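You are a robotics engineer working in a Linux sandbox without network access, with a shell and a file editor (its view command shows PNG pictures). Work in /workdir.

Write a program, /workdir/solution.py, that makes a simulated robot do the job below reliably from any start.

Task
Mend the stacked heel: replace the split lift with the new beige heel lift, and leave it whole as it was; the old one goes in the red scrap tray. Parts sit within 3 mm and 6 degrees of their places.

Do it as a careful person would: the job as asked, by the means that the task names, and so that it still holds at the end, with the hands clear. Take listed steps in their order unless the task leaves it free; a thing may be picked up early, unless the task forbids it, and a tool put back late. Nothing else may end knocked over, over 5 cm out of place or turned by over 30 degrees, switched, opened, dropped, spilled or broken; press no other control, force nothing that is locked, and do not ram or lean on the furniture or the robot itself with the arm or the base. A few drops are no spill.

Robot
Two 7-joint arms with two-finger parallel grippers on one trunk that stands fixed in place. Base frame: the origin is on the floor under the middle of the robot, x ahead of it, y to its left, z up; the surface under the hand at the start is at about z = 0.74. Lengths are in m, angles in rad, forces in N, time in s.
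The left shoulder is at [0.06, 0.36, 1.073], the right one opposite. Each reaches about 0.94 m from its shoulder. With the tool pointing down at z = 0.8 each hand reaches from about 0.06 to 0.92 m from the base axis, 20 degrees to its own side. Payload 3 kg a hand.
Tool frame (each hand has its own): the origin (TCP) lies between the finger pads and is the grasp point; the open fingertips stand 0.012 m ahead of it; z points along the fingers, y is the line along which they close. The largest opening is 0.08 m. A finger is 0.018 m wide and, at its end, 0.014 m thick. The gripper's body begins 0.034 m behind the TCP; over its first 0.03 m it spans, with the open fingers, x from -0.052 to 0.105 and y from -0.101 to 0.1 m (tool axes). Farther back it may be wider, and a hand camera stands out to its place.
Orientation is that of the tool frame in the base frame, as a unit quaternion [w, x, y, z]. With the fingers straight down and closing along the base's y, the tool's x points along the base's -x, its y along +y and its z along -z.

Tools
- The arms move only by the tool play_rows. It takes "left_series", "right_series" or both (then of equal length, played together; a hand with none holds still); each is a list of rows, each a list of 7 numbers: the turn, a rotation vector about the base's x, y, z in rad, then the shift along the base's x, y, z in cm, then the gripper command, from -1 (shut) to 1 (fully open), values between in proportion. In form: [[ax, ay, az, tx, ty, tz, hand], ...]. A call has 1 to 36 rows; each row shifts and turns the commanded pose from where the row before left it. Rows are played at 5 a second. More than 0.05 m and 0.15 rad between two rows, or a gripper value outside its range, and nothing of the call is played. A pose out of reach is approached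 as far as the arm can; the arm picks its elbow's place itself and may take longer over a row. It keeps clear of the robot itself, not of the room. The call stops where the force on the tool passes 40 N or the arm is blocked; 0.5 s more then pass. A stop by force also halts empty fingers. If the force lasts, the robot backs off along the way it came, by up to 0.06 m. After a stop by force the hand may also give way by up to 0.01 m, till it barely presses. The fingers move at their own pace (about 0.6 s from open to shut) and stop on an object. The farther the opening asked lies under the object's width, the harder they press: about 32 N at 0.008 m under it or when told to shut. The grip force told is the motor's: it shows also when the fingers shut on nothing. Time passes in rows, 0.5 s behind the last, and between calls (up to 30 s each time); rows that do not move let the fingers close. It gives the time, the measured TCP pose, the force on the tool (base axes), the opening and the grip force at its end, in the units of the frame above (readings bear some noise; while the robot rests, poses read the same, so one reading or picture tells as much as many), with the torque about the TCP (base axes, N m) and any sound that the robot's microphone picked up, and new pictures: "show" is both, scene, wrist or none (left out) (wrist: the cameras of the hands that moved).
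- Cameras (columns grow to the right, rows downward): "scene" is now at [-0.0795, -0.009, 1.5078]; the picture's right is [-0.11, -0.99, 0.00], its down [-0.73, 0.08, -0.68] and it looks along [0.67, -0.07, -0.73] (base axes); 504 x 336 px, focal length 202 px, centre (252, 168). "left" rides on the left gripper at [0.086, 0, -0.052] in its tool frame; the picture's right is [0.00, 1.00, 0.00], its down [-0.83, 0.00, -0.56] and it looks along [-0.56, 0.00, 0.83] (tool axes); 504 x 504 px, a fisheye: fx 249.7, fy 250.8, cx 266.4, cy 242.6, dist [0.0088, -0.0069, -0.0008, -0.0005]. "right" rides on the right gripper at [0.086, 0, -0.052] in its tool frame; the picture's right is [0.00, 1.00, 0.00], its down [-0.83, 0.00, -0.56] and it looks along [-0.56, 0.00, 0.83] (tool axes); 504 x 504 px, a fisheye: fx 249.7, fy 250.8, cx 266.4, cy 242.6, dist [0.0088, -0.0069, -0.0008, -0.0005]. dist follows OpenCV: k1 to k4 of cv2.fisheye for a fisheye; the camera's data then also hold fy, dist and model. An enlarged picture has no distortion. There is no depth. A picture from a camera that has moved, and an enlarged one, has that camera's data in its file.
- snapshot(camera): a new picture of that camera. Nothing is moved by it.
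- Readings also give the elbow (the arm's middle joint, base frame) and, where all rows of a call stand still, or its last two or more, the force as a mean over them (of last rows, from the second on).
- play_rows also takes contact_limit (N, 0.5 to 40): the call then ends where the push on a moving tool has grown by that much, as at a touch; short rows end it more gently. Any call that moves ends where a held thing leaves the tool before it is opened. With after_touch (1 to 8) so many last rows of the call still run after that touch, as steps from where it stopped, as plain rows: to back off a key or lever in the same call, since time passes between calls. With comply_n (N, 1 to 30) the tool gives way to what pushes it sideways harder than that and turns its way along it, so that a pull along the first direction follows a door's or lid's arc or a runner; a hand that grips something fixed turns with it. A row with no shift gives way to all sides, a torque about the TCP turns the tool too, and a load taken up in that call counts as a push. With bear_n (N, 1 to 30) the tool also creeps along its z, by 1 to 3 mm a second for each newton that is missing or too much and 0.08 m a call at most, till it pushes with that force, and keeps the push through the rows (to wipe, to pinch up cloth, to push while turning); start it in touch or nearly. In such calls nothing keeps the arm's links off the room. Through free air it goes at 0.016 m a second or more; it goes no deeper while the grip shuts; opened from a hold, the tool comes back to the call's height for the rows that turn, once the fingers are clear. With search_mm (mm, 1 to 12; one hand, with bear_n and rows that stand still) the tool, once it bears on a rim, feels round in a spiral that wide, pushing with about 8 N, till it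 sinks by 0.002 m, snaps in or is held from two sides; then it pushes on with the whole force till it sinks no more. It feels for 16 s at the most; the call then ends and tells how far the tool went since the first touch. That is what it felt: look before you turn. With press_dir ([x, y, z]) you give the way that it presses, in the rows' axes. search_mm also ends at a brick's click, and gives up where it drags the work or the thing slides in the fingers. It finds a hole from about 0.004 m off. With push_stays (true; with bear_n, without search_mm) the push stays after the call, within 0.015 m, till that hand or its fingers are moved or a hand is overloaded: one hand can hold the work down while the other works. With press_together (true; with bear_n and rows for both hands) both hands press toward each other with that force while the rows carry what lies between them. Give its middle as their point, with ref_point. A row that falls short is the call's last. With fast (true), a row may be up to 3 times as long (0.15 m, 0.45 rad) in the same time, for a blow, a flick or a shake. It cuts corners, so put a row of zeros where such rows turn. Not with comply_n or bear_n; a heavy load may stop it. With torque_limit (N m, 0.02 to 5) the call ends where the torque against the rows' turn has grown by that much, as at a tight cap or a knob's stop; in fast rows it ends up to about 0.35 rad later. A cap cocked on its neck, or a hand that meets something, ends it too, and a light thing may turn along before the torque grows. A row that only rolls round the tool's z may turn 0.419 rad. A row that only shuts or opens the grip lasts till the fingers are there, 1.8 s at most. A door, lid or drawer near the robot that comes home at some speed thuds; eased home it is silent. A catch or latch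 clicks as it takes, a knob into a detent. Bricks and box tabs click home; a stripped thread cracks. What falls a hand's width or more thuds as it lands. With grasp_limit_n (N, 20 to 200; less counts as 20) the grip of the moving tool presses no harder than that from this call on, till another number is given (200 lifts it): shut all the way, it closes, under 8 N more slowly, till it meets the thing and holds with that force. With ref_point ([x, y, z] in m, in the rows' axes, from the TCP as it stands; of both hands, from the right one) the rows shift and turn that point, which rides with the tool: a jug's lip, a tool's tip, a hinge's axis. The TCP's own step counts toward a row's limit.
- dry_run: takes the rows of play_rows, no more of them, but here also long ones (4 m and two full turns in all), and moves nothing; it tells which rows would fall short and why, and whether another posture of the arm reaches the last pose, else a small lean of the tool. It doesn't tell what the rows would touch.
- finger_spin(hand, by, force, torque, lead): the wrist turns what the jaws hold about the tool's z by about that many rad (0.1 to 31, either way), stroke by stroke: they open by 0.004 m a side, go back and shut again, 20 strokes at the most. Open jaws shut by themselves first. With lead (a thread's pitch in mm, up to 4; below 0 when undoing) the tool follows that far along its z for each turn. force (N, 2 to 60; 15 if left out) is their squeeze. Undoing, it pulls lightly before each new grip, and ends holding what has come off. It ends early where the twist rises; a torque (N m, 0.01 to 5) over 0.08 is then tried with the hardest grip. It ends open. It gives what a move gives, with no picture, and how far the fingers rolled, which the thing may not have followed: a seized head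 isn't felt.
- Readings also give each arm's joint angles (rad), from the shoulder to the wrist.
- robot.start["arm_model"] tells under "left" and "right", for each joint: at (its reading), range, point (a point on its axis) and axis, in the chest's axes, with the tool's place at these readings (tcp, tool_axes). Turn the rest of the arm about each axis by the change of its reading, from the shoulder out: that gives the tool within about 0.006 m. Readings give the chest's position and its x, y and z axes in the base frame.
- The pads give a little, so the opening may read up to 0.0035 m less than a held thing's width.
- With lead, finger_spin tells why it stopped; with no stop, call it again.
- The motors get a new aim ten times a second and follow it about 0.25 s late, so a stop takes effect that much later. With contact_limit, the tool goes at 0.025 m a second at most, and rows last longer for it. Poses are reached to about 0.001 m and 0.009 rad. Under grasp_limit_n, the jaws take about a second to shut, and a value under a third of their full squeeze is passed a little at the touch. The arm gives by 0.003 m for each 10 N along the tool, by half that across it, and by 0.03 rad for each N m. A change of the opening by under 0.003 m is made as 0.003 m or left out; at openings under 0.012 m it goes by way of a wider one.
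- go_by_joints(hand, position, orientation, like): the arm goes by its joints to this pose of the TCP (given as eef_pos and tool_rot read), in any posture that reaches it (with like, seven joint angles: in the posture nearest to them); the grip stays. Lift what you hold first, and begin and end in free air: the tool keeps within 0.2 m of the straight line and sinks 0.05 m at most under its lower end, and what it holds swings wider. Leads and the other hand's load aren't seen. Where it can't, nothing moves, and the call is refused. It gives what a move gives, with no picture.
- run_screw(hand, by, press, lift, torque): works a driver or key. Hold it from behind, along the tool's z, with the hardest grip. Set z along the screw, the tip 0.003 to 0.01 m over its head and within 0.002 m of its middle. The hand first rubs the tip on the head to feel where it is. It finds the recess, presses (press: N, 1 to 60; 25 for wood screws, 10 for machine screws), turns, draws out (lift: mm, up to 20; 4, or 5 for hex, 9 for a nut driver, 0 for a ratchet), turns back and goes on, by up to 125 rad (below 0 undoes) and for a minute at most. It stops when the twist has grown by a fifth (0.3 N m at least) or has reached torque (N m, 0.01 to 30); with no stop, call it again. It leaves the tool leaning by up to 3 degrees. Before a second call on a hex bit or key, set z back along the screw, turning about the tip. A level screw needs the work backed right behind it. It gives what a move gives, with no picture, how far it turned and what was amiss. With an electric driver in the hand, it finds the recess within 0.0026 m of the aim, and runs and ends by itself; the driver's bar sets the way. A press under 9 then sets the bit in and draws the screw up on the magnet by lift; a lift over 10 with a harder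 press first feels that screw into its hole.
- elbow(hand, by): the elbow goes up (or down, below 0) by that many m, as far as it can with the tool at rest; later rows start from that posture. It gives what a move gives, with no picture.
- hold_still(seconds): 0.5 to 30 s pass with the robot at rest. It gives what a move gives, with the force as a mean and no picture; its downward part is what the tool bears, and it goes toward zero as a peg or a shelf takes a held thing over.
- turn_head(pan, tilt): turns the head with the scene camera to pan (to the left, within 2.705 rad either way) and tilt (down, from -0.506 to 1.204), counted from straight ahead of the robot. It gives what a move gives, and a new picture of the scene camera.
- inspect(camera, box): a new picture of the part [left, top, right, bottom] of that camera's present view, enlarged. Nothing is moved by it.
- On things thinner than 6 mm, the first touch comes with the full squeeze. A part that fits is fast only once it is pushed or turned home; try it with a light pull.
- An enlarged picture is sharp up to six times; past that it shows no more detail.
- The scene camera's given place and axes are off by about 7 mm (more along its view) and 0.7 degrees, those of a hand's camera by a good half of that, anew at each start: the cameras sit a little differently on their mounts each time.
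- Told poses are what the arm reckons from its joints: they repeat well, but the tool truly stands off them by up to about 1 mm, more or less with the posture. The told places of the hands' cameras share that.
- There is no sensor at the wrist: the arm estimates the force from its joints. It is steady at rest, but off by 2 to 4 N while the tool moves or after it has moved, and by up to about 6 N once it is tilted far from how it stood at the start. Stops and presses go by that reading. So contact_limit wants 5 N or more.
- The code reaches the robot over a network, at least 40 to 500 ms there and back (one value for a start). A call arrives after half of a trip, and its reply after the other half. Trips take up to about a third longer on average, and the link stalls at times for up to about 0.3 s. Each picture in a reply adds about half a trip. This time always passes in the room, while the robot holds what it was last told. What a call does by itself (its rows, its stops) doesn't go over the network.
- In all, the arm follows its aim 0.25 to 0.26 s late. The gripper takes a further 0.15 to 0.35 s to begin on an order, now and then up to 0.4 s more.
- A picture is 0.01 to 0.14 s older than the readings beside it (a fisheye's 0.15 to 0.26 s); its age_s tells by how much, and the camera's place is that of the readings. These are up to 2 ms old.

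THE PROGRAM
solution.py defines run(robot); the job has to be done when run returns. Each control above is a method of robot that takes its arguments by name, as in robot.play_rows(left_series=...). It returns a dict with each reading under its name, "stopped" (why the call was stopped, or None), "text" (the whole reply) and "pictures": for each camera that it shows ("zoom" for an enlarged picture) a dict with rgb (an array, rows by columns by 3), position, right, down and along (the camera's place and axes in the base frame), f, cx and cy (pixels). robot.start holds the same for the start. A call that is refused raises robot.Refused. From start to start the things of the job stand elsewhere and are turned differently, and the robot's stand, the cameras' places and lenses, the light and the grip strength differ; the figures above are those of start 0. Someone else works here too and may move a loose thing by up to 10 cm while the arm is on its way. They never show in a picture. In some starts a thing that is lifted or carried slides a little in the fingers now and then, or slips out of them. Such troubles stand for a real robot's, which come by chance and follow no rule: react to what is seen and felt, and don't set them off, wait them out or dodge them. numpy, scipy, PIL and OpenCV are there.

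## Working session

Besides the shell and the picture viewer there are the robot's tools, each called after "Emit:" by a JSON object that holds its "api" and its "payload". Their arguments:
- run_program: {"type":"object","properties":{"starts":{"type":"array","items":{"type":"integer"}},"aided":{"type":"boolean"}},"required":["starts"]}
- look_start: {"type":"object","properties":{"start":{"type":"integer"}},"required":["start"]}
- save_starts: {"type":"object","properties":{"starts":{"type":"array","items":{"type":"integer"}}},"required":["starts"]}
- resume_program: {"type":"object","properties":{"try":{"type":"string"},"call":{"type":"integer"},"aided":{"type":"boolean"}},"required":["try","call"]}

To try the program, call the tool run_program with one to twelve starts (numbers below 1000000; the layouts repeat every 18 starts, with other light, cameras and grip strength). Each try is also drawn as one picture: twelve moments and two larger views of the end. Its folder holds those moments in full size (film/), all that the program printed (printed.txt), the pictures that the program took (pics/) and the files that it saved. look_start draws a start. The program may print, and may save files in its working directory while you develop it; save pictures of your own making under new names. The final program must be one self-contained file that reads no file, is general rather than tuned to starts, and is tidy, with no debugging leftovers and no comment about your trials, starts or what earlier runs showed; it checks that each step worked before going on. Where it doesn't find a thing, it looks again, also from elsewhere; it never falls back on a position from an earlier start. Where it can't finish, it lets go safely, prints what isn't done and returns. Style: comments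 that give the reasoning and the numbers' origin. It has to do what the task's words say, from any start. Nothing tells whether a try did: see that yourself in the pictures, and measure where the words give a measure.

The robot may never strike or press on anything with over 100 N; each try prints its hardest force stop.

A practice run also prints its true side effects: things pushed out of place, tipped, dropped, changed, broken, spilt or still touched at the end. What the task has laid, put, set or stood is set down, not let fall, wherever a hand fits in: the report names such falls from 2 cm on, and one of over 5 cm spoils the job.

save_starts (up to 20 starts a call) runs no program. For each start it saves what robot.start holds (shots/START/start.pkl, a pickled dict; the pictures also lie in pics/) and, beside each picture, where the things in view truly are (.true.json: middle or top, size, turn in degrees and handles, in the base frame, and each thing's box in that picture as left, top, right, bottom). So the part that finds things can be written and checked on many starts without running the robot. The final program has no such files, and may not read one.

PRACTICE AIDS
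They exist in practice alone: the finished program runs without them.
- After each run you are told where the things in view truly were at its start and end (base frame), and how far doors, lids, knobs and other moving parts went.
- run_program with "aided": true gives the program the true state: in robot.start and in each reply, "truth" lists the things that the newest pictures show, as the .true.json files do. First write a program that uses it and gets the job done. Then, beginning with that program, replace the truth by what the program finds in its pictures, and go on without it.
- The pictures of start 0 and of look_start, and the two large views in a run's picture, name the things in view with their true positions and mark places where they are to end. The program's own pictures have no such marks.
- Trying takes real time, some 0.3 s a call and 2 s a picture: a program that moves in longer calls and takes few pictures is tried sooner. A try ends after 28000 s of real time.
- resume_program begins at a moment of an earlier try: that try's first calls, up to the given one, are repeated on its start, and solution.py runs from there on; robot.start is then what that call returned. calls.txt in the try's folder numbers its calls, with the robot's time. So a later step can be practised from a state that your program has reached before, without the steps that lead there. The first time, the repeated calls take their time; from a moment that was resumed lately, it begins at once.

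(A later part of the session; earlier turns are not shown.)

```bash
cd /workdir; cat src/b_vision.py
```

```text
# ---------------------------------------------------------------- pictures

def blurred(image, sigma):
    return cv2.GaussianBlur(image, (0, 0), sigma)


def sampled(image, pixels):
    """The image's values at these (column, row) places; a pixel's middle lies at a half."""
    at = (pixels.reshape(len(pixels), -1, 2) - 0.5).astype(np.float32)
    values = cv2.remap(image, at[..., 0], at[..., 1], cv2.INTER_LINEAR, borderMode=cv2.BORDER_REPLICATE)
    return values.reshape(pixels.shape[:-1] + image.shape[2:])


def tint_of(logs):
    red, green, blue = np.moveaxis(logs, -1, 0)
    return np.stack([red - green, green - blue, (red + green + blue) / 3], -1)


def edge_field(logs, sigma):
    """Edge directions as doubled angles, so that light-on-dark and dark-on-light count alike.

    The length saturates at 1 just over the contrast of the bench's speckle: a faint, true edge then weighs
    almost as much as a strong, foreign one, and the speckle averages out along an outline.
    """
    soft = blurred(logs, 0.5 * sigma)
    gx, gy = (cv2.Sobel(soft, -1, *order) * sigma / 8 for order in ((1, 0), (0, 1)))
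    xx, yy, xy = (blurred((a * b).sum(2), sigma) for a, b in ((gx, gx), (gy, gy), (gx, gy)))
    return np.stack([xx - yy, 2 * xy], -1) / (xx + yy + 0.05 ** 2)[..., None]


def doubled(direction):
    x, y = np.moveaxis(unit(direction), -1, 0)
    return np.stack([x * x - y * y, 2 * x * y], -1)


class Picture:
    """A picture of the hand camera; mount is where that camera truly sits in its told frame."""

    def __init__(self, shot, mount):
        self.shot = shot
        # Logarithms make contrast the same in the hand's shadow as in full light; 10 counts tame the grain.
        self.logs = np.log(shot["rgb"].astype(np.float32) + 10)
        axes = np.stack([shot["right"], shot["down"], shot["along"]], 1)
        self.told = Pose(shot["position"], turn(turn_vector(axes)))
        self.camera = self.told @ mount

    def pixels(self, points, camera=None):
        x, y, z = np.moveaxis((camera or self.camera).local(points), -1, 0)
        shot = self.shot
        if shot.get("model") == "fisheye":
            radius = np.maximum(np.hypot(x, y), 1e-9)
            angle = np.arctan2(radius, z)
            scale = angle * np.polyval([*shot["dist"][::-1], 1], angle ** 2) / radius
        else:
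            scale = 1 / np.maximum(z, 1e-6)
        return np.stack([shot["cx"] + shot["f"] * x * scale,
                         shot["cy"] + shot.get("fy", shot["f"]) * y * scale], -1)

    def shows(self, points):
        """Whether points lie in the frame and in the lens's circle, which ends 1.15 rad off the axis."""
        pixels = self.pixels(points)
        in_frame = ((pixels > 3) & (pixels < np.array(self.logs.shape[1::-1]) - 3)).all(-1)
        return in_frame & (unit(self.camera.local(points))[..., 2] > np.cos(1.15))

    def shows_past_fingers(self, points):
        """The fingertips begin 15 degrees below the camera's axis; 12 allows for its mounting."""
        local = self.camera.local(points)
        return self.shows(points) & (local[..., 1] < np.tan(np.radians(12)) * local[..., 2])

    def from_above(self, middle, half, step):
        """The level square round middle as seen from straight above (rows along x), and its points."""
        ticks = np.arange(-half, half, step)
        points = (middle + grid(ticks, ticks, [0.0])).reshape(len(ticks), len(ticks), 3)
        return sampled(self.logs, self.pixels(points)), points


# ---------------------------------------------------------------- the plates in a picture

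def outline(part, step):
    """Points round a plate's upper face and their outward normals."""
    radius, breast = part.width / 2, part.length / 2
    centre = radius - breast
    angles = np.linspace(0.5 * np.pi, 1.5 * np.pi, int(np.pi * radius / step) + 1)[1:-1]
    rim = [(centre + radius * np.cos(a), radius * np.sin(a), np.cos(a), np.sin(a)) for a in angles]
    rim += [(x, side * radius, 0, side) for x in np.arange(centre, breast - 0.001, step) for side in (1, -1)]
    rim += [(breast, y, 1, 0) for y in np.linspace(0.002 - radius, radius - 0.002, int(part.width / step))]
    rim = np.array(rim)
    flat = np.zeros((len(rim), 1))
    return np.hstack([rim[:, :2], flat]), np.hstack([rim[:, 2:], flat])


class Edges:
    """Points on the edges of one plate or a stack of plates, in the frame of the uppermost.

    Fitting all of a stack's edges at once keeps one layer from being taken for the next.
    """

    def __init__(self, plates, step):
        points, normals = [], []
        for depth, part in enumerate(plates[::-1]):
            rim, outward = outline(part, step if depth == 0 else 2 * step)
            points += [rim - depth * THICK * UP, rim - (depth + 1) * THICK * UP]
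            normals += [outward, outward]
        upper, rims = len(points[0]), sum(map(len, points))
        if plates[-1].holes:
            angles = np.arange(0, 2 * np.pi, step / 0.004)
            spokes = np.stack([np.cos(angles), np.sin(angles), 0 * angles], 1)
            points += [HOLE_RADIUS * spokes + [x, 0, 0] for x in (-HOLE_X, HOLE_X)]
            normals += [-spokes, -spokes]
        self.points, self.normals = np.vstack(points), np.vstack(normals)
        self.tangents = np.cross(UP, self.normals)
        index = np.arange(len(self.points))
        self.on_hole, self.on_uppermost = index >= rims, index < 2 * upper
        self.on_face = (index < upper) | self.on_hole

    def in_view(self, eye):
        """Which points show from eye, or from each of several: the upper face's, and walls that face it."""
        return self.on_face | ((unit(eye[..., None, :] - self.points) * self.normals).sum(-1) > 0.12)


def likeness(tints, part):
    """From 0 to 1, how well tints (less the bench's) suit a part. Shade darkens, so only too bright counts."""
    off = tints - np.float32(part.tint)
    return np.exp(-0.5 * ((off[..., 0] / 0.13) ** 2 + (off[..., 1] / 0.11) ** 2
                          + (np.maximum(off[..., 2], 0) / 0.25) ** 2))


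def spot_plates(picture, part, bench_tint, middle, half, count=4):
    """Level poses, best first, at which something in the square round middle looks like the part."""
    step = 0.0015  # fine enough for the holes, coarse enough to forgive a slanting plate
    logs, points = picture.from_above(middle, half, step)
    field = edge_field(logs, 1.3)
    brightness = logs.mean(2)
    dots = np.clip((blurred(brightness, 3) - blurred(brightness, 0.8)) / 0.12, 0, 1)
    dots = cv2.dilate(dots, np.ones((3, 3)))
    rim, normals = outline(part, step)
    reach = int(np.hypot(part.length, part.width) / 2 / step) + 2
    scores = []
    yaws = np.radians(np.arange(0, 360, 10))
    for yaw in yaws:
        kernel = np.zeros((2 * reach + 1, 2 * reach + 1, 2), np.float32)
        cells = np.round(rim @ yawed(yaw).T / step).astype(int) + reach
        np.add.at(kernel, (cells[:, 0], cells[:, 1]), doubled((normals @ yawed(yaw).T)[:, 1::-1]) / len(rim))
        score = sum(cv2.filter2D(field[..., k], -1, kernel[..., k]) for k in range(2))
        if part.holes:
            to_hole = np.round(yawed(yaw)[:2, 0] * HOLE_X / step).astype(int)
            score += 0.25 * np.minimum(np.roll(dots, to_hole, (0, 1)), np.roll(dots, -to_hole, (0, 1)))
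        scores.append(score)
    face = blurred(likeness(tint_of(blurred(logs, 1.5)) - bench_tint, part), 0.25 * part.width / step)
    best = np.max(scores, 0) * np.sqrt(face) * picture.shows_past_fingers(points)
    peaks = np.argwhere((best == cv2.dilate(best, np.ones((15, 15)))) & (best > 0.12))
    peaks = sorted(map(tuple, peaks), key=lambda cell: -best[cell])[:count]
    return [level(points[cell], yaws[np.argmax([s[cell] for s in scores])]) for cell in peaks]


def rough_fit(picture, plates, bench_tint, guess, spread):
    """The pose near guess whose edges best follow the picture's, found by breeding random poses.

    spread holds the standard deviations of the guess: three shifts and three turns, in its own axes.
    A picture hardly tells distance, so the third shift runs along the line of sight.
    """
    random = np.random.default_rng(0)
    edges = Edges(plates, 0.004)
    inner = (edges.points - 0.002 * edges.normals)[edges.on_uppermost]
    eye = guess.local(picture.camera.p)
    slide = np.array([[1, 0, 0], [0, 1, 0], eye / eye[2]])
    per_mm = 0.001 * picture.shot["f"] / picture.camera.local(guess.p)[2]
    like = likeness(tint_of(blurred(picture.logs, 0.4 * per_mm)) - bench_tint, plates[-1]).astype(np.float32)

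    def merit(changes, field):
        axes, shifts = turn(changes[:, 3:]), changes[:, :3] @ slide

        def pixels(points):
            return picture.pixels(guess @ (points @ axes.transpose(0, 2, 1) + shifts[:, None]))

        at = pixels(edges.points)
        along = doubled(pixels(edges.points + 1e-3 * edges.tangents) - at)
        seen = edges.in_view(np.einsum("nij,ni->nj", axes, eye - shifts))
        fit = (-(sampled(field, at) * along).sum(-1) * seen).sum(1) / seen.sum(1)
        return fit * (0.3 + sampled(like, pixels(inner)).mean(1)) - 0.003 * ((changes / spread) ** 2).sum(1)

    changes = random.normal(size=(2500, 6)) * spread
    for blur_mm, jitter in ((1.2, 0.25), (0.6, 0.12), (0.3, 0.05)):
        field = edge_field(picture.logs, max(1.0, blur_mm * per_mm))
        for _ in range(3):
            best = changes[np.argsort(-merit(changes, field))[:60]]
            young = np.repeat(best, 10, 0)
            changes = np.vstack([best, young + random.normal(size=young.shape) * spread * jitter])
    return guess.changed([*(best[0, :3] @ slide), *best[0, 3:]])


class Match:
    """Model edges, each paired with the sharpest edge of a picture within about reach_px."""

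    def __init__(self, picture, plates, pose, reach_px):
        edges = Edges(plates, 0.0018)
        keep = edges.in_view(pose.local(picture.camera.p))
        self.picture, self.expected = picture, keep.sum()
        points = edges.points[keep]
        at = picture.pixels(pose @ points)
        along = unit(picture.pixels(pose @ (points + 1e-4 * edges.tangents[keep])) - at)
        across = along[:, ::-1] * [1, -1]
        steps = np.arange(-reach_px - 1.5, reach_px + 1.6, 0.5)
        patch = (at[:, None, None] + steps[:, None, None] * across[:, None, None]
                 + np.arange(-3, 4, 1.5)[:, None] * along[:, None, None])
        # The slope is taken in counts, where blur is even-sided, and scaled by the brightness round it.
        profile = sampled(blurred(np.exp(picture.logs), 1.0), patch).mean(2)
        slope = np.linalg.norm((profile[:, 2:] - profile[:, :-2]) / profile.mean(1, keepdims=True), axis=2)
        before, peak, after = slope[:, :-2], slope[:, 1:-1], slope[:, 2:]
        steps = steps[2:-2]
        merit = np.sqrt(peak) * np.exp(-0.5 * (steps / reach_px) ** 2) * (peak >= before) * (peak > after)
        pick = np.arange(len(at)), merit.argmax(1)
        bend = np.minimum(before[pick] - 2 * peak[pick] + after[pick], -1e-6)
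        offset = steps[pick[1]] + 0.25 * (before[pick] - after[pick]) / bend
        found = (merit[pick] > 0) & (peak[pick] > 0.015) & picture.shows(pose @ points)
        self.points, self.across = points[found], across[found]
        self.outward = (edges.normals * ~edges.on_hole[:, None])[keep][found]
        self.targets = (at + offset[:, None] * across)[found]

    def misses(self, pose, swell, camera=None):
        """How far, in pixels, each edge lies from the model's, when the outline is swell wider."""
        at = self.picture.pixels(pose @ (self.points + swell * self.outward), camera)
        return ((at - self.targets) * self.across).sum(1)

    def share(self, pose, swell, camera=None):
        return np.sum(np.abs(self.misses(pose, swell, camera)) < 1.0) / self.expected


# Neighbouring edge points share their errors, so each counts as if it were off by four pixels.
EDGE_WEIGHT = 0.25
# Blur and shadow move a whole outline in or out by about this much.
SWELL = 0.0002


def soft(misses):
    """Residuals whose squares follow the Cauchy loss, so that foreign edges lose their pull."""
    return EDGE_WEIGHT * np.sign(misses) * np.sqrt(0.5 * np.log1p(misses ** 2 / 0.5))


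def fit_plates(picture, plates, bench_tint, guess, spread):
    """The pose that best suits both the picture's edges and the guess, and the share of edges it meets."""
    first = guess.inverse() @ rough_fit(picture, plates, bench_tint, guess, np.array(spread))
    scale = np.array([*spread, SWELL])
    state = np.array([*first.p, *turn_vector(first.R), 0.0]) / scale
    for reach_px in (5, 3.5, 2.5, 2):
        match = Match(picture, plates, guess.changed(state * scale), reach_px)
        state = least_squares(lambda x: np.r_[x, soft(match.misses(guess.changed(x * scale), x[6] * SWELL))],
                              state, max_nfev=20).x
    pose = guess.changed(state * scale)
    return pose, np.sum(np.abs(match.misses(pose, state[6] * SWELL)) < 1.0) / match.expected


def calibrated(views, top, height_spread):
    """The camera's mount and the top piece's pose that explain all views of the heel, and the worst
    view's mean miss in pixels.

    views pairs each picture with the pose that the stack seems to have in it. When the hand turns, an
    error of the mount turns with it and the heel doesn't, which tells the two apart. Only the heel's
    height has to be known, to height_spread. The mount's spreads are a little over the told errors.
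    """
    scale = np.array([0.006] * 3 + [0.007] * 3 + [0.02, 0.02, height_spread, 0.003, 0.003, 0.2, SWELL])
    matches = [Match(picture, OLD_STACK, pose, 2.0) for picture, pose in views]
    sound = [np.abs(match.misses(pose, 0.0)) < 1.5 for match, (_, pose) in zip(matches, views)]

    def misses(values):
        return [match.misses(top.changed(values[6:]), values[12], match.picture.told.changed(values))[keep]
                for match, keep in zip(matches, sound)]

    values = scale * least_squares(lambda x: np.r_[x, EDGE_WEIGHT * np.concatenate(misses(x * scale))],
                                   np.zeros(len(scale))).x
    found = top.changed(values[6:])
    return Pose().changed(values), level(found.p, found.yaw), max(np.abs(m).mean() for m in misses(values))


def face_tint(picture, part, pose):
    face = pose @ (0.3 * part.width * grid(np.linspace(-1, 1, 9), np.linspace(-1, 1, 9), [0.0]))
    return np.median(tint_of(sampled(picture.logs, picture.pixels(face))), 0)


# ---------------------------------------------------------------- the bench and what stands on it

def ramp(values, low, high):
    return np.clip((values - low) / (high - low), 0, 1).astype(np.float32)


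def bench_tint_in(picture):
    """The bench is the yellower half of what lies under the hand. Its hue is read in its darker quarter,
    because bright pictures clip red and green."""
    logs, points = picture.from_above(np.array([*picture.camera.p[:2], BENCH_Z]), 0.24, 0.004)
    tints = tint_of(blurred(logs, 1.0))[picture.shows_past_fingers(points)]
    tints = tints[tints[:, 2] > np.percentile(tints[:, 2], 90) - 0.5]
    tints = tints[tints[:, 1] > np.median(tints[:, 1])]
    shade = tints[tints[:, 2] < np.percentile(tints[:, 2], 25)]
    return np.array([*np.median(shade[:, :2], 0), np.median(tints[:, 2])], np.float32)


def tints_in(picture, bench_tint):
    return tint_of(blurred(picture.logs, 0.7)) - bench_tint


def rectangle(x_from, x_to, half_width):
    """Points round a rectangle on the bench, each with its outward normal."""
    shares = np.linspace(0.1, 0.9, 9)
    rim = [(x_from + (x_to - x_from) * s, side * half_width, 0, 0, side, 0) for s in shares for side in (1, -1)]
    rim += [(x, (2 * s - 1) * half_width, 0, side, 0, 0) for s in shares for x, side in ((x_from, -1), (x_to, 1))]
    return rim


def find_border(picture, tints, parts_them, border, height, start, reach, turn_reach):
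    """The level pose near start that suits a thing's border best, and how well, from 0 to 1.

    parts_them(inner, outer) rates the tints just inside and outside each point of the border. A thing
    of some height hides its own foot on the sides that face away, so there its upper edge is taken.
    """
    points, normals = np.hsplit(np.array(border, float), 2)
    pose = start
    for step in (0.01, 0.002):
        turn_step = 0.7 * step / np.abs(points).max()
        ticks = np.arange(-reach, reach + step / 2, step)
        places = pose.p + grid(ticks, ticks, [0.0])
        yaws = pose.yaw + np.arange(-turn_reach, turn_reach + turn_step / 2, turn_step)
        merits = []
        for yaw in yaws:
            rim, outward = places[:, None] + points @ yawed(yaw).T, normals @ yawed(yaw).T
            rim += height * UP * (((picture.camera.p - rim) * outward).sum(-1, keepdims=True) < 0)
            margin = (0.003 + 0.6 * step) * outward
            inner, outer = (np.moveaxis(sampled(tints, picture.pixels(rim + side * margin)), -1, 0)
                            for side in (-1, 1))
            merits.append((parts_them(inner, outer) * picture.shows(rim)).mean(1))
        merits = np.array(merits)
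        best_yaw, best_place = np.unravel_index(merits.argmax(), merits.shape)
        # The margins leave a plateau of equally good poses; its middle is the answer.
        plateau = ((merits >= 0.95 * merits.max()) & (np.abs(yaws - yaws[best_yaw]) < 0.2)[:, None]
                   & (np.linalg.norm(places - places[best_place], axis=1) < 0.025))
        which_yaw, which_place = np.nonzero(plateau)
        pose = level(places[which_place].mean(0), yaws[which_yaw].mean())
        reach, turn_reach = 1.4 * step, 1.4 * turn_step
    return pose, merits.max()


def find_stand(picture, bench_tint):
    """The foot of the heel's axis, x toward the toe, from the stand's base plate; or None."""
    def steel_on_bench(inner, outer):
        grey = ramp(-inner[1] / bench_tint[1], 0.5, 0.65) * ramp(-inner[0], -0.1, 0.0) * ramp(-inner[2], -0.05, 0.1)
        return grey * ramp(outer[1] - inner[1], 0.02, 0.08) * ramp(outer[2], -0.7, -0.45)

    start = level([picture.camera.p[0] + 0.08, picture.camera.p[1] + 0.05, BENCH_Z], 0.0)
    pose, merit = find_border(picture, tints_in(picture, bench_tint), steel_on_bench,
                              rectangle(*PLATE_X, PLATE_HALF_WIDTH), PLATE_HEIGHT, start, 0.25, 0.63)
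    return pose if merit > 0.3 else None  # the shoe may hide over half of the plate's border


def find_leaflet(picture, bench_tint, stand):
    """The middle of the leaflet's foot, y toward its back, or None. It stands left of the shoe."""
    def paper_on_bench(inner, outer):
        paper = ramp(-inner[1] / bench_tint[1], 0.25, 0.45) * ramp(inner[2], -0.65, -0.45)
        return paper * ramp(outer[1] - inner[1], 0.01, 0.06) * ramp(outer[2], -0.6, -0.3)

    half = LEAFLET_WIDTH / 2
    border = [(x, 0, 0, 0, -1, 0) for x in np.linspace(0.01 - half, half - 0.01, 24)]
    border += [(side * half, s * np.sin(LEAFLET_LEAN), s * np.cos(LEAFLET_LEAN), side, 0, 0)
               for s in np.linspace(0.01, 0.08, 8) for side in (1, -1)]
    pose, merit = find_border(picture, tints_in(picture, bench_tint), paper_on_bench, border, 0.0,
                              stand @ Pose([0, 0.22, 0]), 0.2, 0.56)
    return pose if merit > 0.25 else None


def find_tray(picture, bench_tint, near, reach):
    """The middle of the tray's foot, x along its length, or None. It is the largest red thing around."""
    def red_on_bench(inner, outer):
        return ramp(inner[0], 0.2, 0.35) * ramp(inner[0] - outer[0], 0.15, 0.3)

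    tints, step = tints_in(picture, bench_tint), 0.004
    _, points = picture.from_above(near + 0.5 * TRAY_SIZE[2] * UP, reach, step)
    red = (sampled(tints, picture.pixels(points))[..., 0] > 0.25) & picture.shows(points)
    count, labels, stats, _ = cv2.connectedComponentsWithStats(red.astype(np.uint8))
    areas = stats[1:, cv2.CC_STAT_AREA] * step ** 2
    if count < 2 or areas.max() < 0.35 * TRAY_SIZE[0] * TRAY_SIZE[1]:
        return None
    middle = points[labels == 1 + areas.argmax()].mean(0)
    border = rectangle(-TRAY_SIZE[0] / 2, TRAY_SIZE[0] / 2, TRAY_SIZE[1] / 2)
    pose, merit = find_border(picture, tints, red_on_bench, border, TRAY_SIZE[2],
                              level([*middle[:2], near[2]], 0.0), 0.05, 0.5 * np.pi)
    return pose if merit > 0.5 else None


def bare_places(picture, bench_tint, stand):
    """Places round the stand with nothing but bench within 6 cm, so also that far from its edges."""
    step = 0.005
    _, points = picture.from_above(stand.p, 0.4, step)
    redder, yellower, brighter = np.moveaxis(sampled(tints_in(picture, bench_tint), picture.pixels(points)), -1, 0)
    bench = (redder < 0.2) & (yellower > -0.75 * bench_tint[1]) & (brighter > -0.55)
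    bare = cv2.medianBlur((bench & picture.shows_past_fingers(points)).astype(np.uint8), 3)
    room = step * cv2.distanceTransform(np.pad(bare, 1), cv2.DIST_L2, 5)[1:-1, 1:-1]
    return points[::3, ::3][room[::3, ::3] > 0.06]
```

```bash
cd /workdir; cat src/c_room.py src/d_arm.py
```

```text
# ---------------------------------------------------------------- room for the hand

class Solid:
    """A box from low to high in some frame, its upright edges rounded to a radius."""

    def __init__(self, frame, low, high, radius=0.0):
        self.frame = frame @ Pose(np.add(low, high) / 2)
        self.half, self.radius = np.subtract(high, low) / 2, radius

    def distance(self, points):
        over = np.abs(self.frame.local(points)) - self.half
        flat = over[..., :2] + self.radius
        side = np.linalg.norm(np.maximum(flat, 0), axis=-1) + np.minimum(flat.max(-1), 0) - self.radius
        return (np.hypot(np.maximum(side, 0), np.maximum(over[..., 2], 0))
                + np.minimum(np.maximum(side, over[..., 2]), 0))


def column(frame, x, y, radius, bottom, top):
    return Solid(frame, (x - radius, y - radius, bottom), (x + radius, y + radius, top), radius)


def stand_solids(stand, layers):
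    """Base plate, bolts, post, seat, stack, pins, the rising sole and its clamp, as measured."""
    solids = [Solid(stand, (PLATE_X[0], -PLATE_HALF_WIDTH, 0), (PLATE_X[1], PLATE_HALF_WIDTH, PLATE_HEIGHT)),
              column(stand, 0.006, 0, 0.022, 0, 0.08), column(stand, 0, 0, 0.035, 0.078, SEAT_HEIGHT),
              column(stand, 0, 0, 0.028, SEAT_HEIGHT, SEAT_HEIGHT + layers * THICK),
              Solid(stand, (-0.011, -0.002, SEAT_HEIGHT), (0.011, 0.002, PIN_HEIGHT))]
    solids += [column(stand, x, y, 0.006, 0, 0.018) for x in (-0.037, 0.056) for y in (-0.042, 0.042)]
    return solids + [Solid(stand, (x_from, -half, bottom), (x_to, half, top)) for x_from, x_to, half, bottom, top in (
        (0.0, 0.06, 0.034, 0.075, 0.103), (0.06, 0.10, 0.038, 0.080, 0.120), (0.10, 0.14, 0.047, 0.080, 0.138),
        (0.14, 0.228, 0.053, 0.085, 0.152), (0.135, 0.165, 0.068, 0.090, 0.158))]


def leaflet_solids(leaflet):
    """Its leaning face, a centimetre proud for what the picture can't tell, and the prop behind it."""
    half = LEAFLET_WIDTH / 2 + 0.01
    face = leaflet @ Pose(R=turn([-LEAFLET_LEAN, 0, 0]))
    return [Solid(face, (-half, -0.01, -0.02), (half, 0.04, LEAFLET_HEIGHT / np.cos(LEAFLET_LEAN) + 0.01)),
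            Solid(leaflet, (-half, 0.06, 0), (half, LEAFLET_DEPTH + 0.01, 0.1))]


def tray_solids(tray):
    x, y, height = TRAY_SIZE[0] / 2, TRAY_SIZE[1] / 2, TRAY_SIZE[2]
    return [Solid(tray, low, high) for low, high in (
        ((-x, -y, -0.02), (x, y, TRAY_FLOOR - 0.001)),
        ((-x, -y, 0), (TRAY_WALL - x, y, height)), ((x - TRAY_WALL, -y, 0), (x, y, height)),
        ((-x, -y, 0), (x, TRAY_WALL - y, height)), ((-x, y - TRAY_WALL, 0), (x, y, height)))]


def plate_solids(part, pose):
    x, y = part.length / 2, part.width / 2
    return [column(pose, y - x, 0, y, -THICK, 0), Solid(pose, (y - x, -y, -THICK), (x, y, 0))]


def box_skin(low, high, step):
    points = grid(*(np.linspace(a, b, int(np.ceil(abs(b - a) / step)) + 1) for a, b in zip(low, high)))
    return points[(np.isclose(points, low) | np.isclose(points, high)).any(1)]


# In the tool's frame: the gripper's body, the block behind it, the camera and the wrist.
HAND_POINTS = np.vstack([box_skin((-0.022, -0.102, -0.045), (0.022, 0.102, -0.034), 0.015),
                         box_skin((-0.033, -0.102, -0.125), (0.033, 0.102, -0.046), 0.022),
                         box_skin((-0.052, -0.015, -0.085), (-0.033, 0.015, -0.045), 0.02),
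                         box_skin((0.033, -0.016, -0.081), (0.108, 0.016, -0.046), 0.019),
                         box_skin((-0.05, -0.05, -0.27), (0.05, 0.05, -0.125), 0.05)])


def finger_points(opening):
    """Each finger is 14 mm thick at its end and 26 mm from 2.5 cm farther back."""
    rings = [grid([-0.0105, 0, 0.0105], opening / 2 + np.linspace(0, thick, 3), [z]) for z, thick in (
        (FINGERTIP, 0.014), (0.004, 0.014), (-0.005, 0.014), (-0.013, 0.021), (-0.022, 0.026), (-0.03, 0.026))]
    return np.vstack(rings + [ring * [1, -1, 1] for ring in rings])


def tool_yaw(tool):
    """The hand's turn about the vertical, within the one turn that is centred on the wrist's range.

    The last joint runs from -3.65 to 2.08 and reads the bearing from the shoulder less this turn.
    """
    middle = np.arctan2(*(tool.p[:2] - SHOULDER)[::-1]) + 0.785
    return middle + wrapped(Pose(R=tool.R @ DOWN).yaw - middle), middle


def wrist_allows(tool):
    yaw, middle = tool_yaw(tool)
    return abs(yaw - middle) < 2.6  # half the range is 2.86


def radius_of(place):
    return np.linalg.norm(place[..., :2] - SHOULDER, axis=-1)


def between(start, goal, step):
    """Poses from start to goal, turning the way that the wrist's range allows; rows may turn 0.15 rad."""
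    yaws = [tool_yaw(pose)[0] for pose in (start, goal)]
    leans = [turn_vector(pose.R @ DOWN @ yawed(-yaw)) for pose, yaw in zip((start, goal), yaws)]
    swing = abs(yaws[1] - yaws[0]) + np.linalg.norm(leans[1] - leans[0])
    count = int(np.ceil(max(np.linalg.norm(goal.p - start.p) / step, swing / 0.13, 1)))
    return [Pose(start.p + s * (goal.p - start.p),
                 turn(leans[0] + s * (leans[1] - leans[0])) @ yawed(yaws[0] + s * (yaws[1] - yaws[0])) @ DOWN)
            for s in np.linspace(0, 1, count + 1)]


def backed(tool, by):
    return tool @ Pose([0, 0, -by])


class Scene:
    """What is known of the bench and the things on it."""

    def __init__(self):
        self.bench_tint = self.stand = self.leaflet = self.tray = None
        self.bare = np.zeros((0, 3))
        self.stack = list(OLD_STACK)
        self.lying = {}  # the last seen pose of each loose part

    @property
    def bench_z(self):
        return self.stand.p[2]

    def seat(self, layer):
        """The pose of the plate that lies in this layer of the heel, the lowest being 0."""
        return self.stand @ Pose([0, 0, SEAT_HEIGHT + (layer + 1) * THICK])

    def in_tray(self, pose):
        if self.tray is None:
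            return False
        return bool(np.all(np.abs(self.tray.local(pose.p)) < np.multiply(TRAY_SIZE, [0.4, 0.4, 1])))

    def solids(self, without=None):
        solids = stand_solids(self.stand, len(self.stack))
        solids += leaflet_solids(self.leaflet) if self.leaflet else []
        solids += tray_solids(self.tray) if self.tray else []
        for part, pose in self.lying.items():
            solids += plate_solids(part, pose) if part is not without else []
        return solids

    def room(self, tools, opening, solids, load=()):
        """The least spare room of the hand over these poses, and of load, points that it carries.

        The fingers are placed to a millimetre or two; the body gets 5 mm more for its coarser model.
        """
        close = np.vstack([finger_points(opening), np.reshape(load, (-1, 3))])
        points = np.vstack([close, HAND_POINTS])
        margins = np.where(np.arange(len(points)) < len(close), 0.0, 0.005)
        world = np.array([tool @ points for tool in tools])
        gaps = np.min([solid.distance(world) for solid in solids], 0) - 0.001
        return (np.minimum(gaps, world[..., 2] - self.bench_z) - margins).min()

    def hides(self, eye, target):
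        """Whether the stand or the leaflet lies on the line of sight."""
        line = target + np.linspace(0.012, np.linalg.norm(eye - target), 60)[:, None] * unit(eye - target)
        solids = stand_solids(self.stand, len(self.stack)) + (leaflet_solids(self.leaflet) if self.leaflet else [])
        return min(solid.distance(line).min() for solid in solids) < -0.002


# A grasp is the tool's pose in the part's frame. The plain one has the pads on the straight sides, the
# camera behind the round back, and the fingertips 2 mm short of the underside so that they take one plate.
Grasp = namedtuple("Grasp", "tool opening plain")
TIP_GAP = 0.002
PLAIN = Pose([0, 0, FINGERTIP + TIP_GAP - THICK], DOWN)


def grasps_for(part):
    """Ways to pinch a plate's rim, the best first: from four sides, leaning, off centre, shallow or tight."""
    rated = []
    for quarter, lean, shift, shallow, play in product(
            range(4), (0, 0.2, -0.2, 0.4, -0.4, 0.6, 0.75), (0, 0.005, -0.005, 0.012, -0.012), (0, 0.002),
            (0.014, 0.006)):
        toward_breast = shift * (1, 0, -1, 0)[quarter]
        if abs(shift) > 0.006 and toward_breast <= 0:
            continue  # the pads would miss the widest place of the round part
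        # A leaning pad holds by its lower corner, so that corner is what lies on the middle.
        corner = 0.0105 * np.sign(lean)
        tool = (Pose(R=yawed(quarter * np.pi / 2)) @ Pose([shift, 0, TIP_GAP + shallow - THICK], turn([0, lean, 0]))
                @ Pose([-corner * min(1, abs(lean) / 0.6), 0, FINGERTIP], DOWN))
        tool = tool.shifted(UP * (0.0105 - abs(corner) * min(1, abs(lean) / 0.6)) * abs(np.sin(lean)))
        span = part.length if quarter % 2 else part.width
        cost = 3 * (quarter != 0) + 4 * abs(lean) + 100 * abs(shift) + 500 * shallow + 0.7 * (play < 0.01)
        rated.append((-cost, Grasp(tool, span + play, quarter == 0 and lean == 0)))
    return best_first(rated)


# ---------------------------------------------------------------- the arm

def pose_in(reading, hand):
    w, x, y, z = reading[hand + "_tool_rot"]
    return Pose(reading[hand + "_eef_pos"], Rotation.from_quat([x, y, z, w]).as_matrix())


def rows_along(poses, opening):
    grip = 2 * opening / MAX_OPENING - 1
    return [[*map(float, turn_vector(b.R @ a.R.T)), *map(float, 100 * (b.p - a.p)), float(grip)]
            for a, b in zip(poses, poses[1:])]


class Arm:
    """One arm, its gripper and its camera."""

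    def __init__(self, robot, hand):
        self.robot, self.hand, self.reading = robot, hand, robot.start
        self.opening = MAX_OPENING  # as asked, not as measured
        self.held = self.hold = None  # the part in the fingers and its pose in the tool's frame
        self.lens = Picture(robot.start["pictures"][hand], Pose())
        self.told_camera = self.pose.inverse() @ self.lens.told
        self.mount = Pose()

    @property
    def pose(self):
        return pose_in(self.reading, self.hand)

    @property
    def width(self):
        return self.reading[self.hand + "_width"]

    @property
    def eye(self):
        """The camera's place in the tool's frame."""
        return (self.told_camera @ self.mount).p

    def play(self, rows, **options):
        """Plays rows and tells whether all of them ran."""
        for first in range(0, len(rows), 36):
            self.reading = self.robot.play_rows(**{self.hand + "_series": rows[first:first + 36]}, **options)
            # The pads give by up to 3.5 mm; fingers that have closed farther hold nothing.
            if self.held and (self.width < self.held.width - 0.005 or "left the tool" in str(self.reading["stopped"])):
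                self.held = self.hold = None
                raise Slipped
            if self.reading["stopped"]:
                return False
        return True

    def stay(self, rows, **options):
        return self.play(rows_along([Pose()] * (rows + 1), self.opening), **options)

    def move(self, goal, step=0.04, **options):
        """Goes straight to goal, by step a row. Two still rows let it settle, as pictures lag behind."""
        return self.play(rows_along(between(self.pose, goal, step) + [goal] * 2, self.opening), **options)

    def feel(self, start, goal, step=0.0015):
        """Goes to start, creeps on to goal and tells whether it met something on that last stretch.

        A quick move ends up to a millimetre off; the first slow row takes that out. The limit of 6 N is
        just over the error of the force reading.
        """
        if not self.move(start, 0.008):
            raise Blocked
        way = [self.pose, *between(start, goal, step), goal, goal]
        return not self.play(rows_along(way, self.opening), contact_limit=6)

    def grip(self, opening):
        self.opening = min(opening, MAX_OPENING)
        self.stay(1)

    def let_go(self, play):
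        self.held = self.hold = None
        self.grip(self.width + play)

    def reaches(self, *goals):
        rows = [row for start, goal in zip((self.pose, *goals), goals)
                for row in rows_along(between(start, goal, 1.0)[::4] + [goal], self.opening)]
        return "fall short" not in self.robot.dry_run(**{self.hand + "_series": rows})["text"]

    def snapshot(self):
        return Picture(self.robot.snapshot(camera=self.hand)["pictures"][self.hand], self.mount)

    def close_up(self, target, radius):
        """An enlarged picture of what lies within radius of target, at six times at most."""
        camera = self.pose @ self.told_camera @ self.mount
        half = np.clip(self.lens.shot["f"] * radius / np.linalg.norm(target - camera.p), 42, 200)
        middle = np.clip(self.lens.pixels(target, camera), half, len(self.lens.logs) - half)
        box = [int(v) for v in (*(middle - half), *(middle + half))]
        return Picture(self.robot.inspect(camera=self.hand, box=box)["pictures"]["zoom"], self.mount)
```

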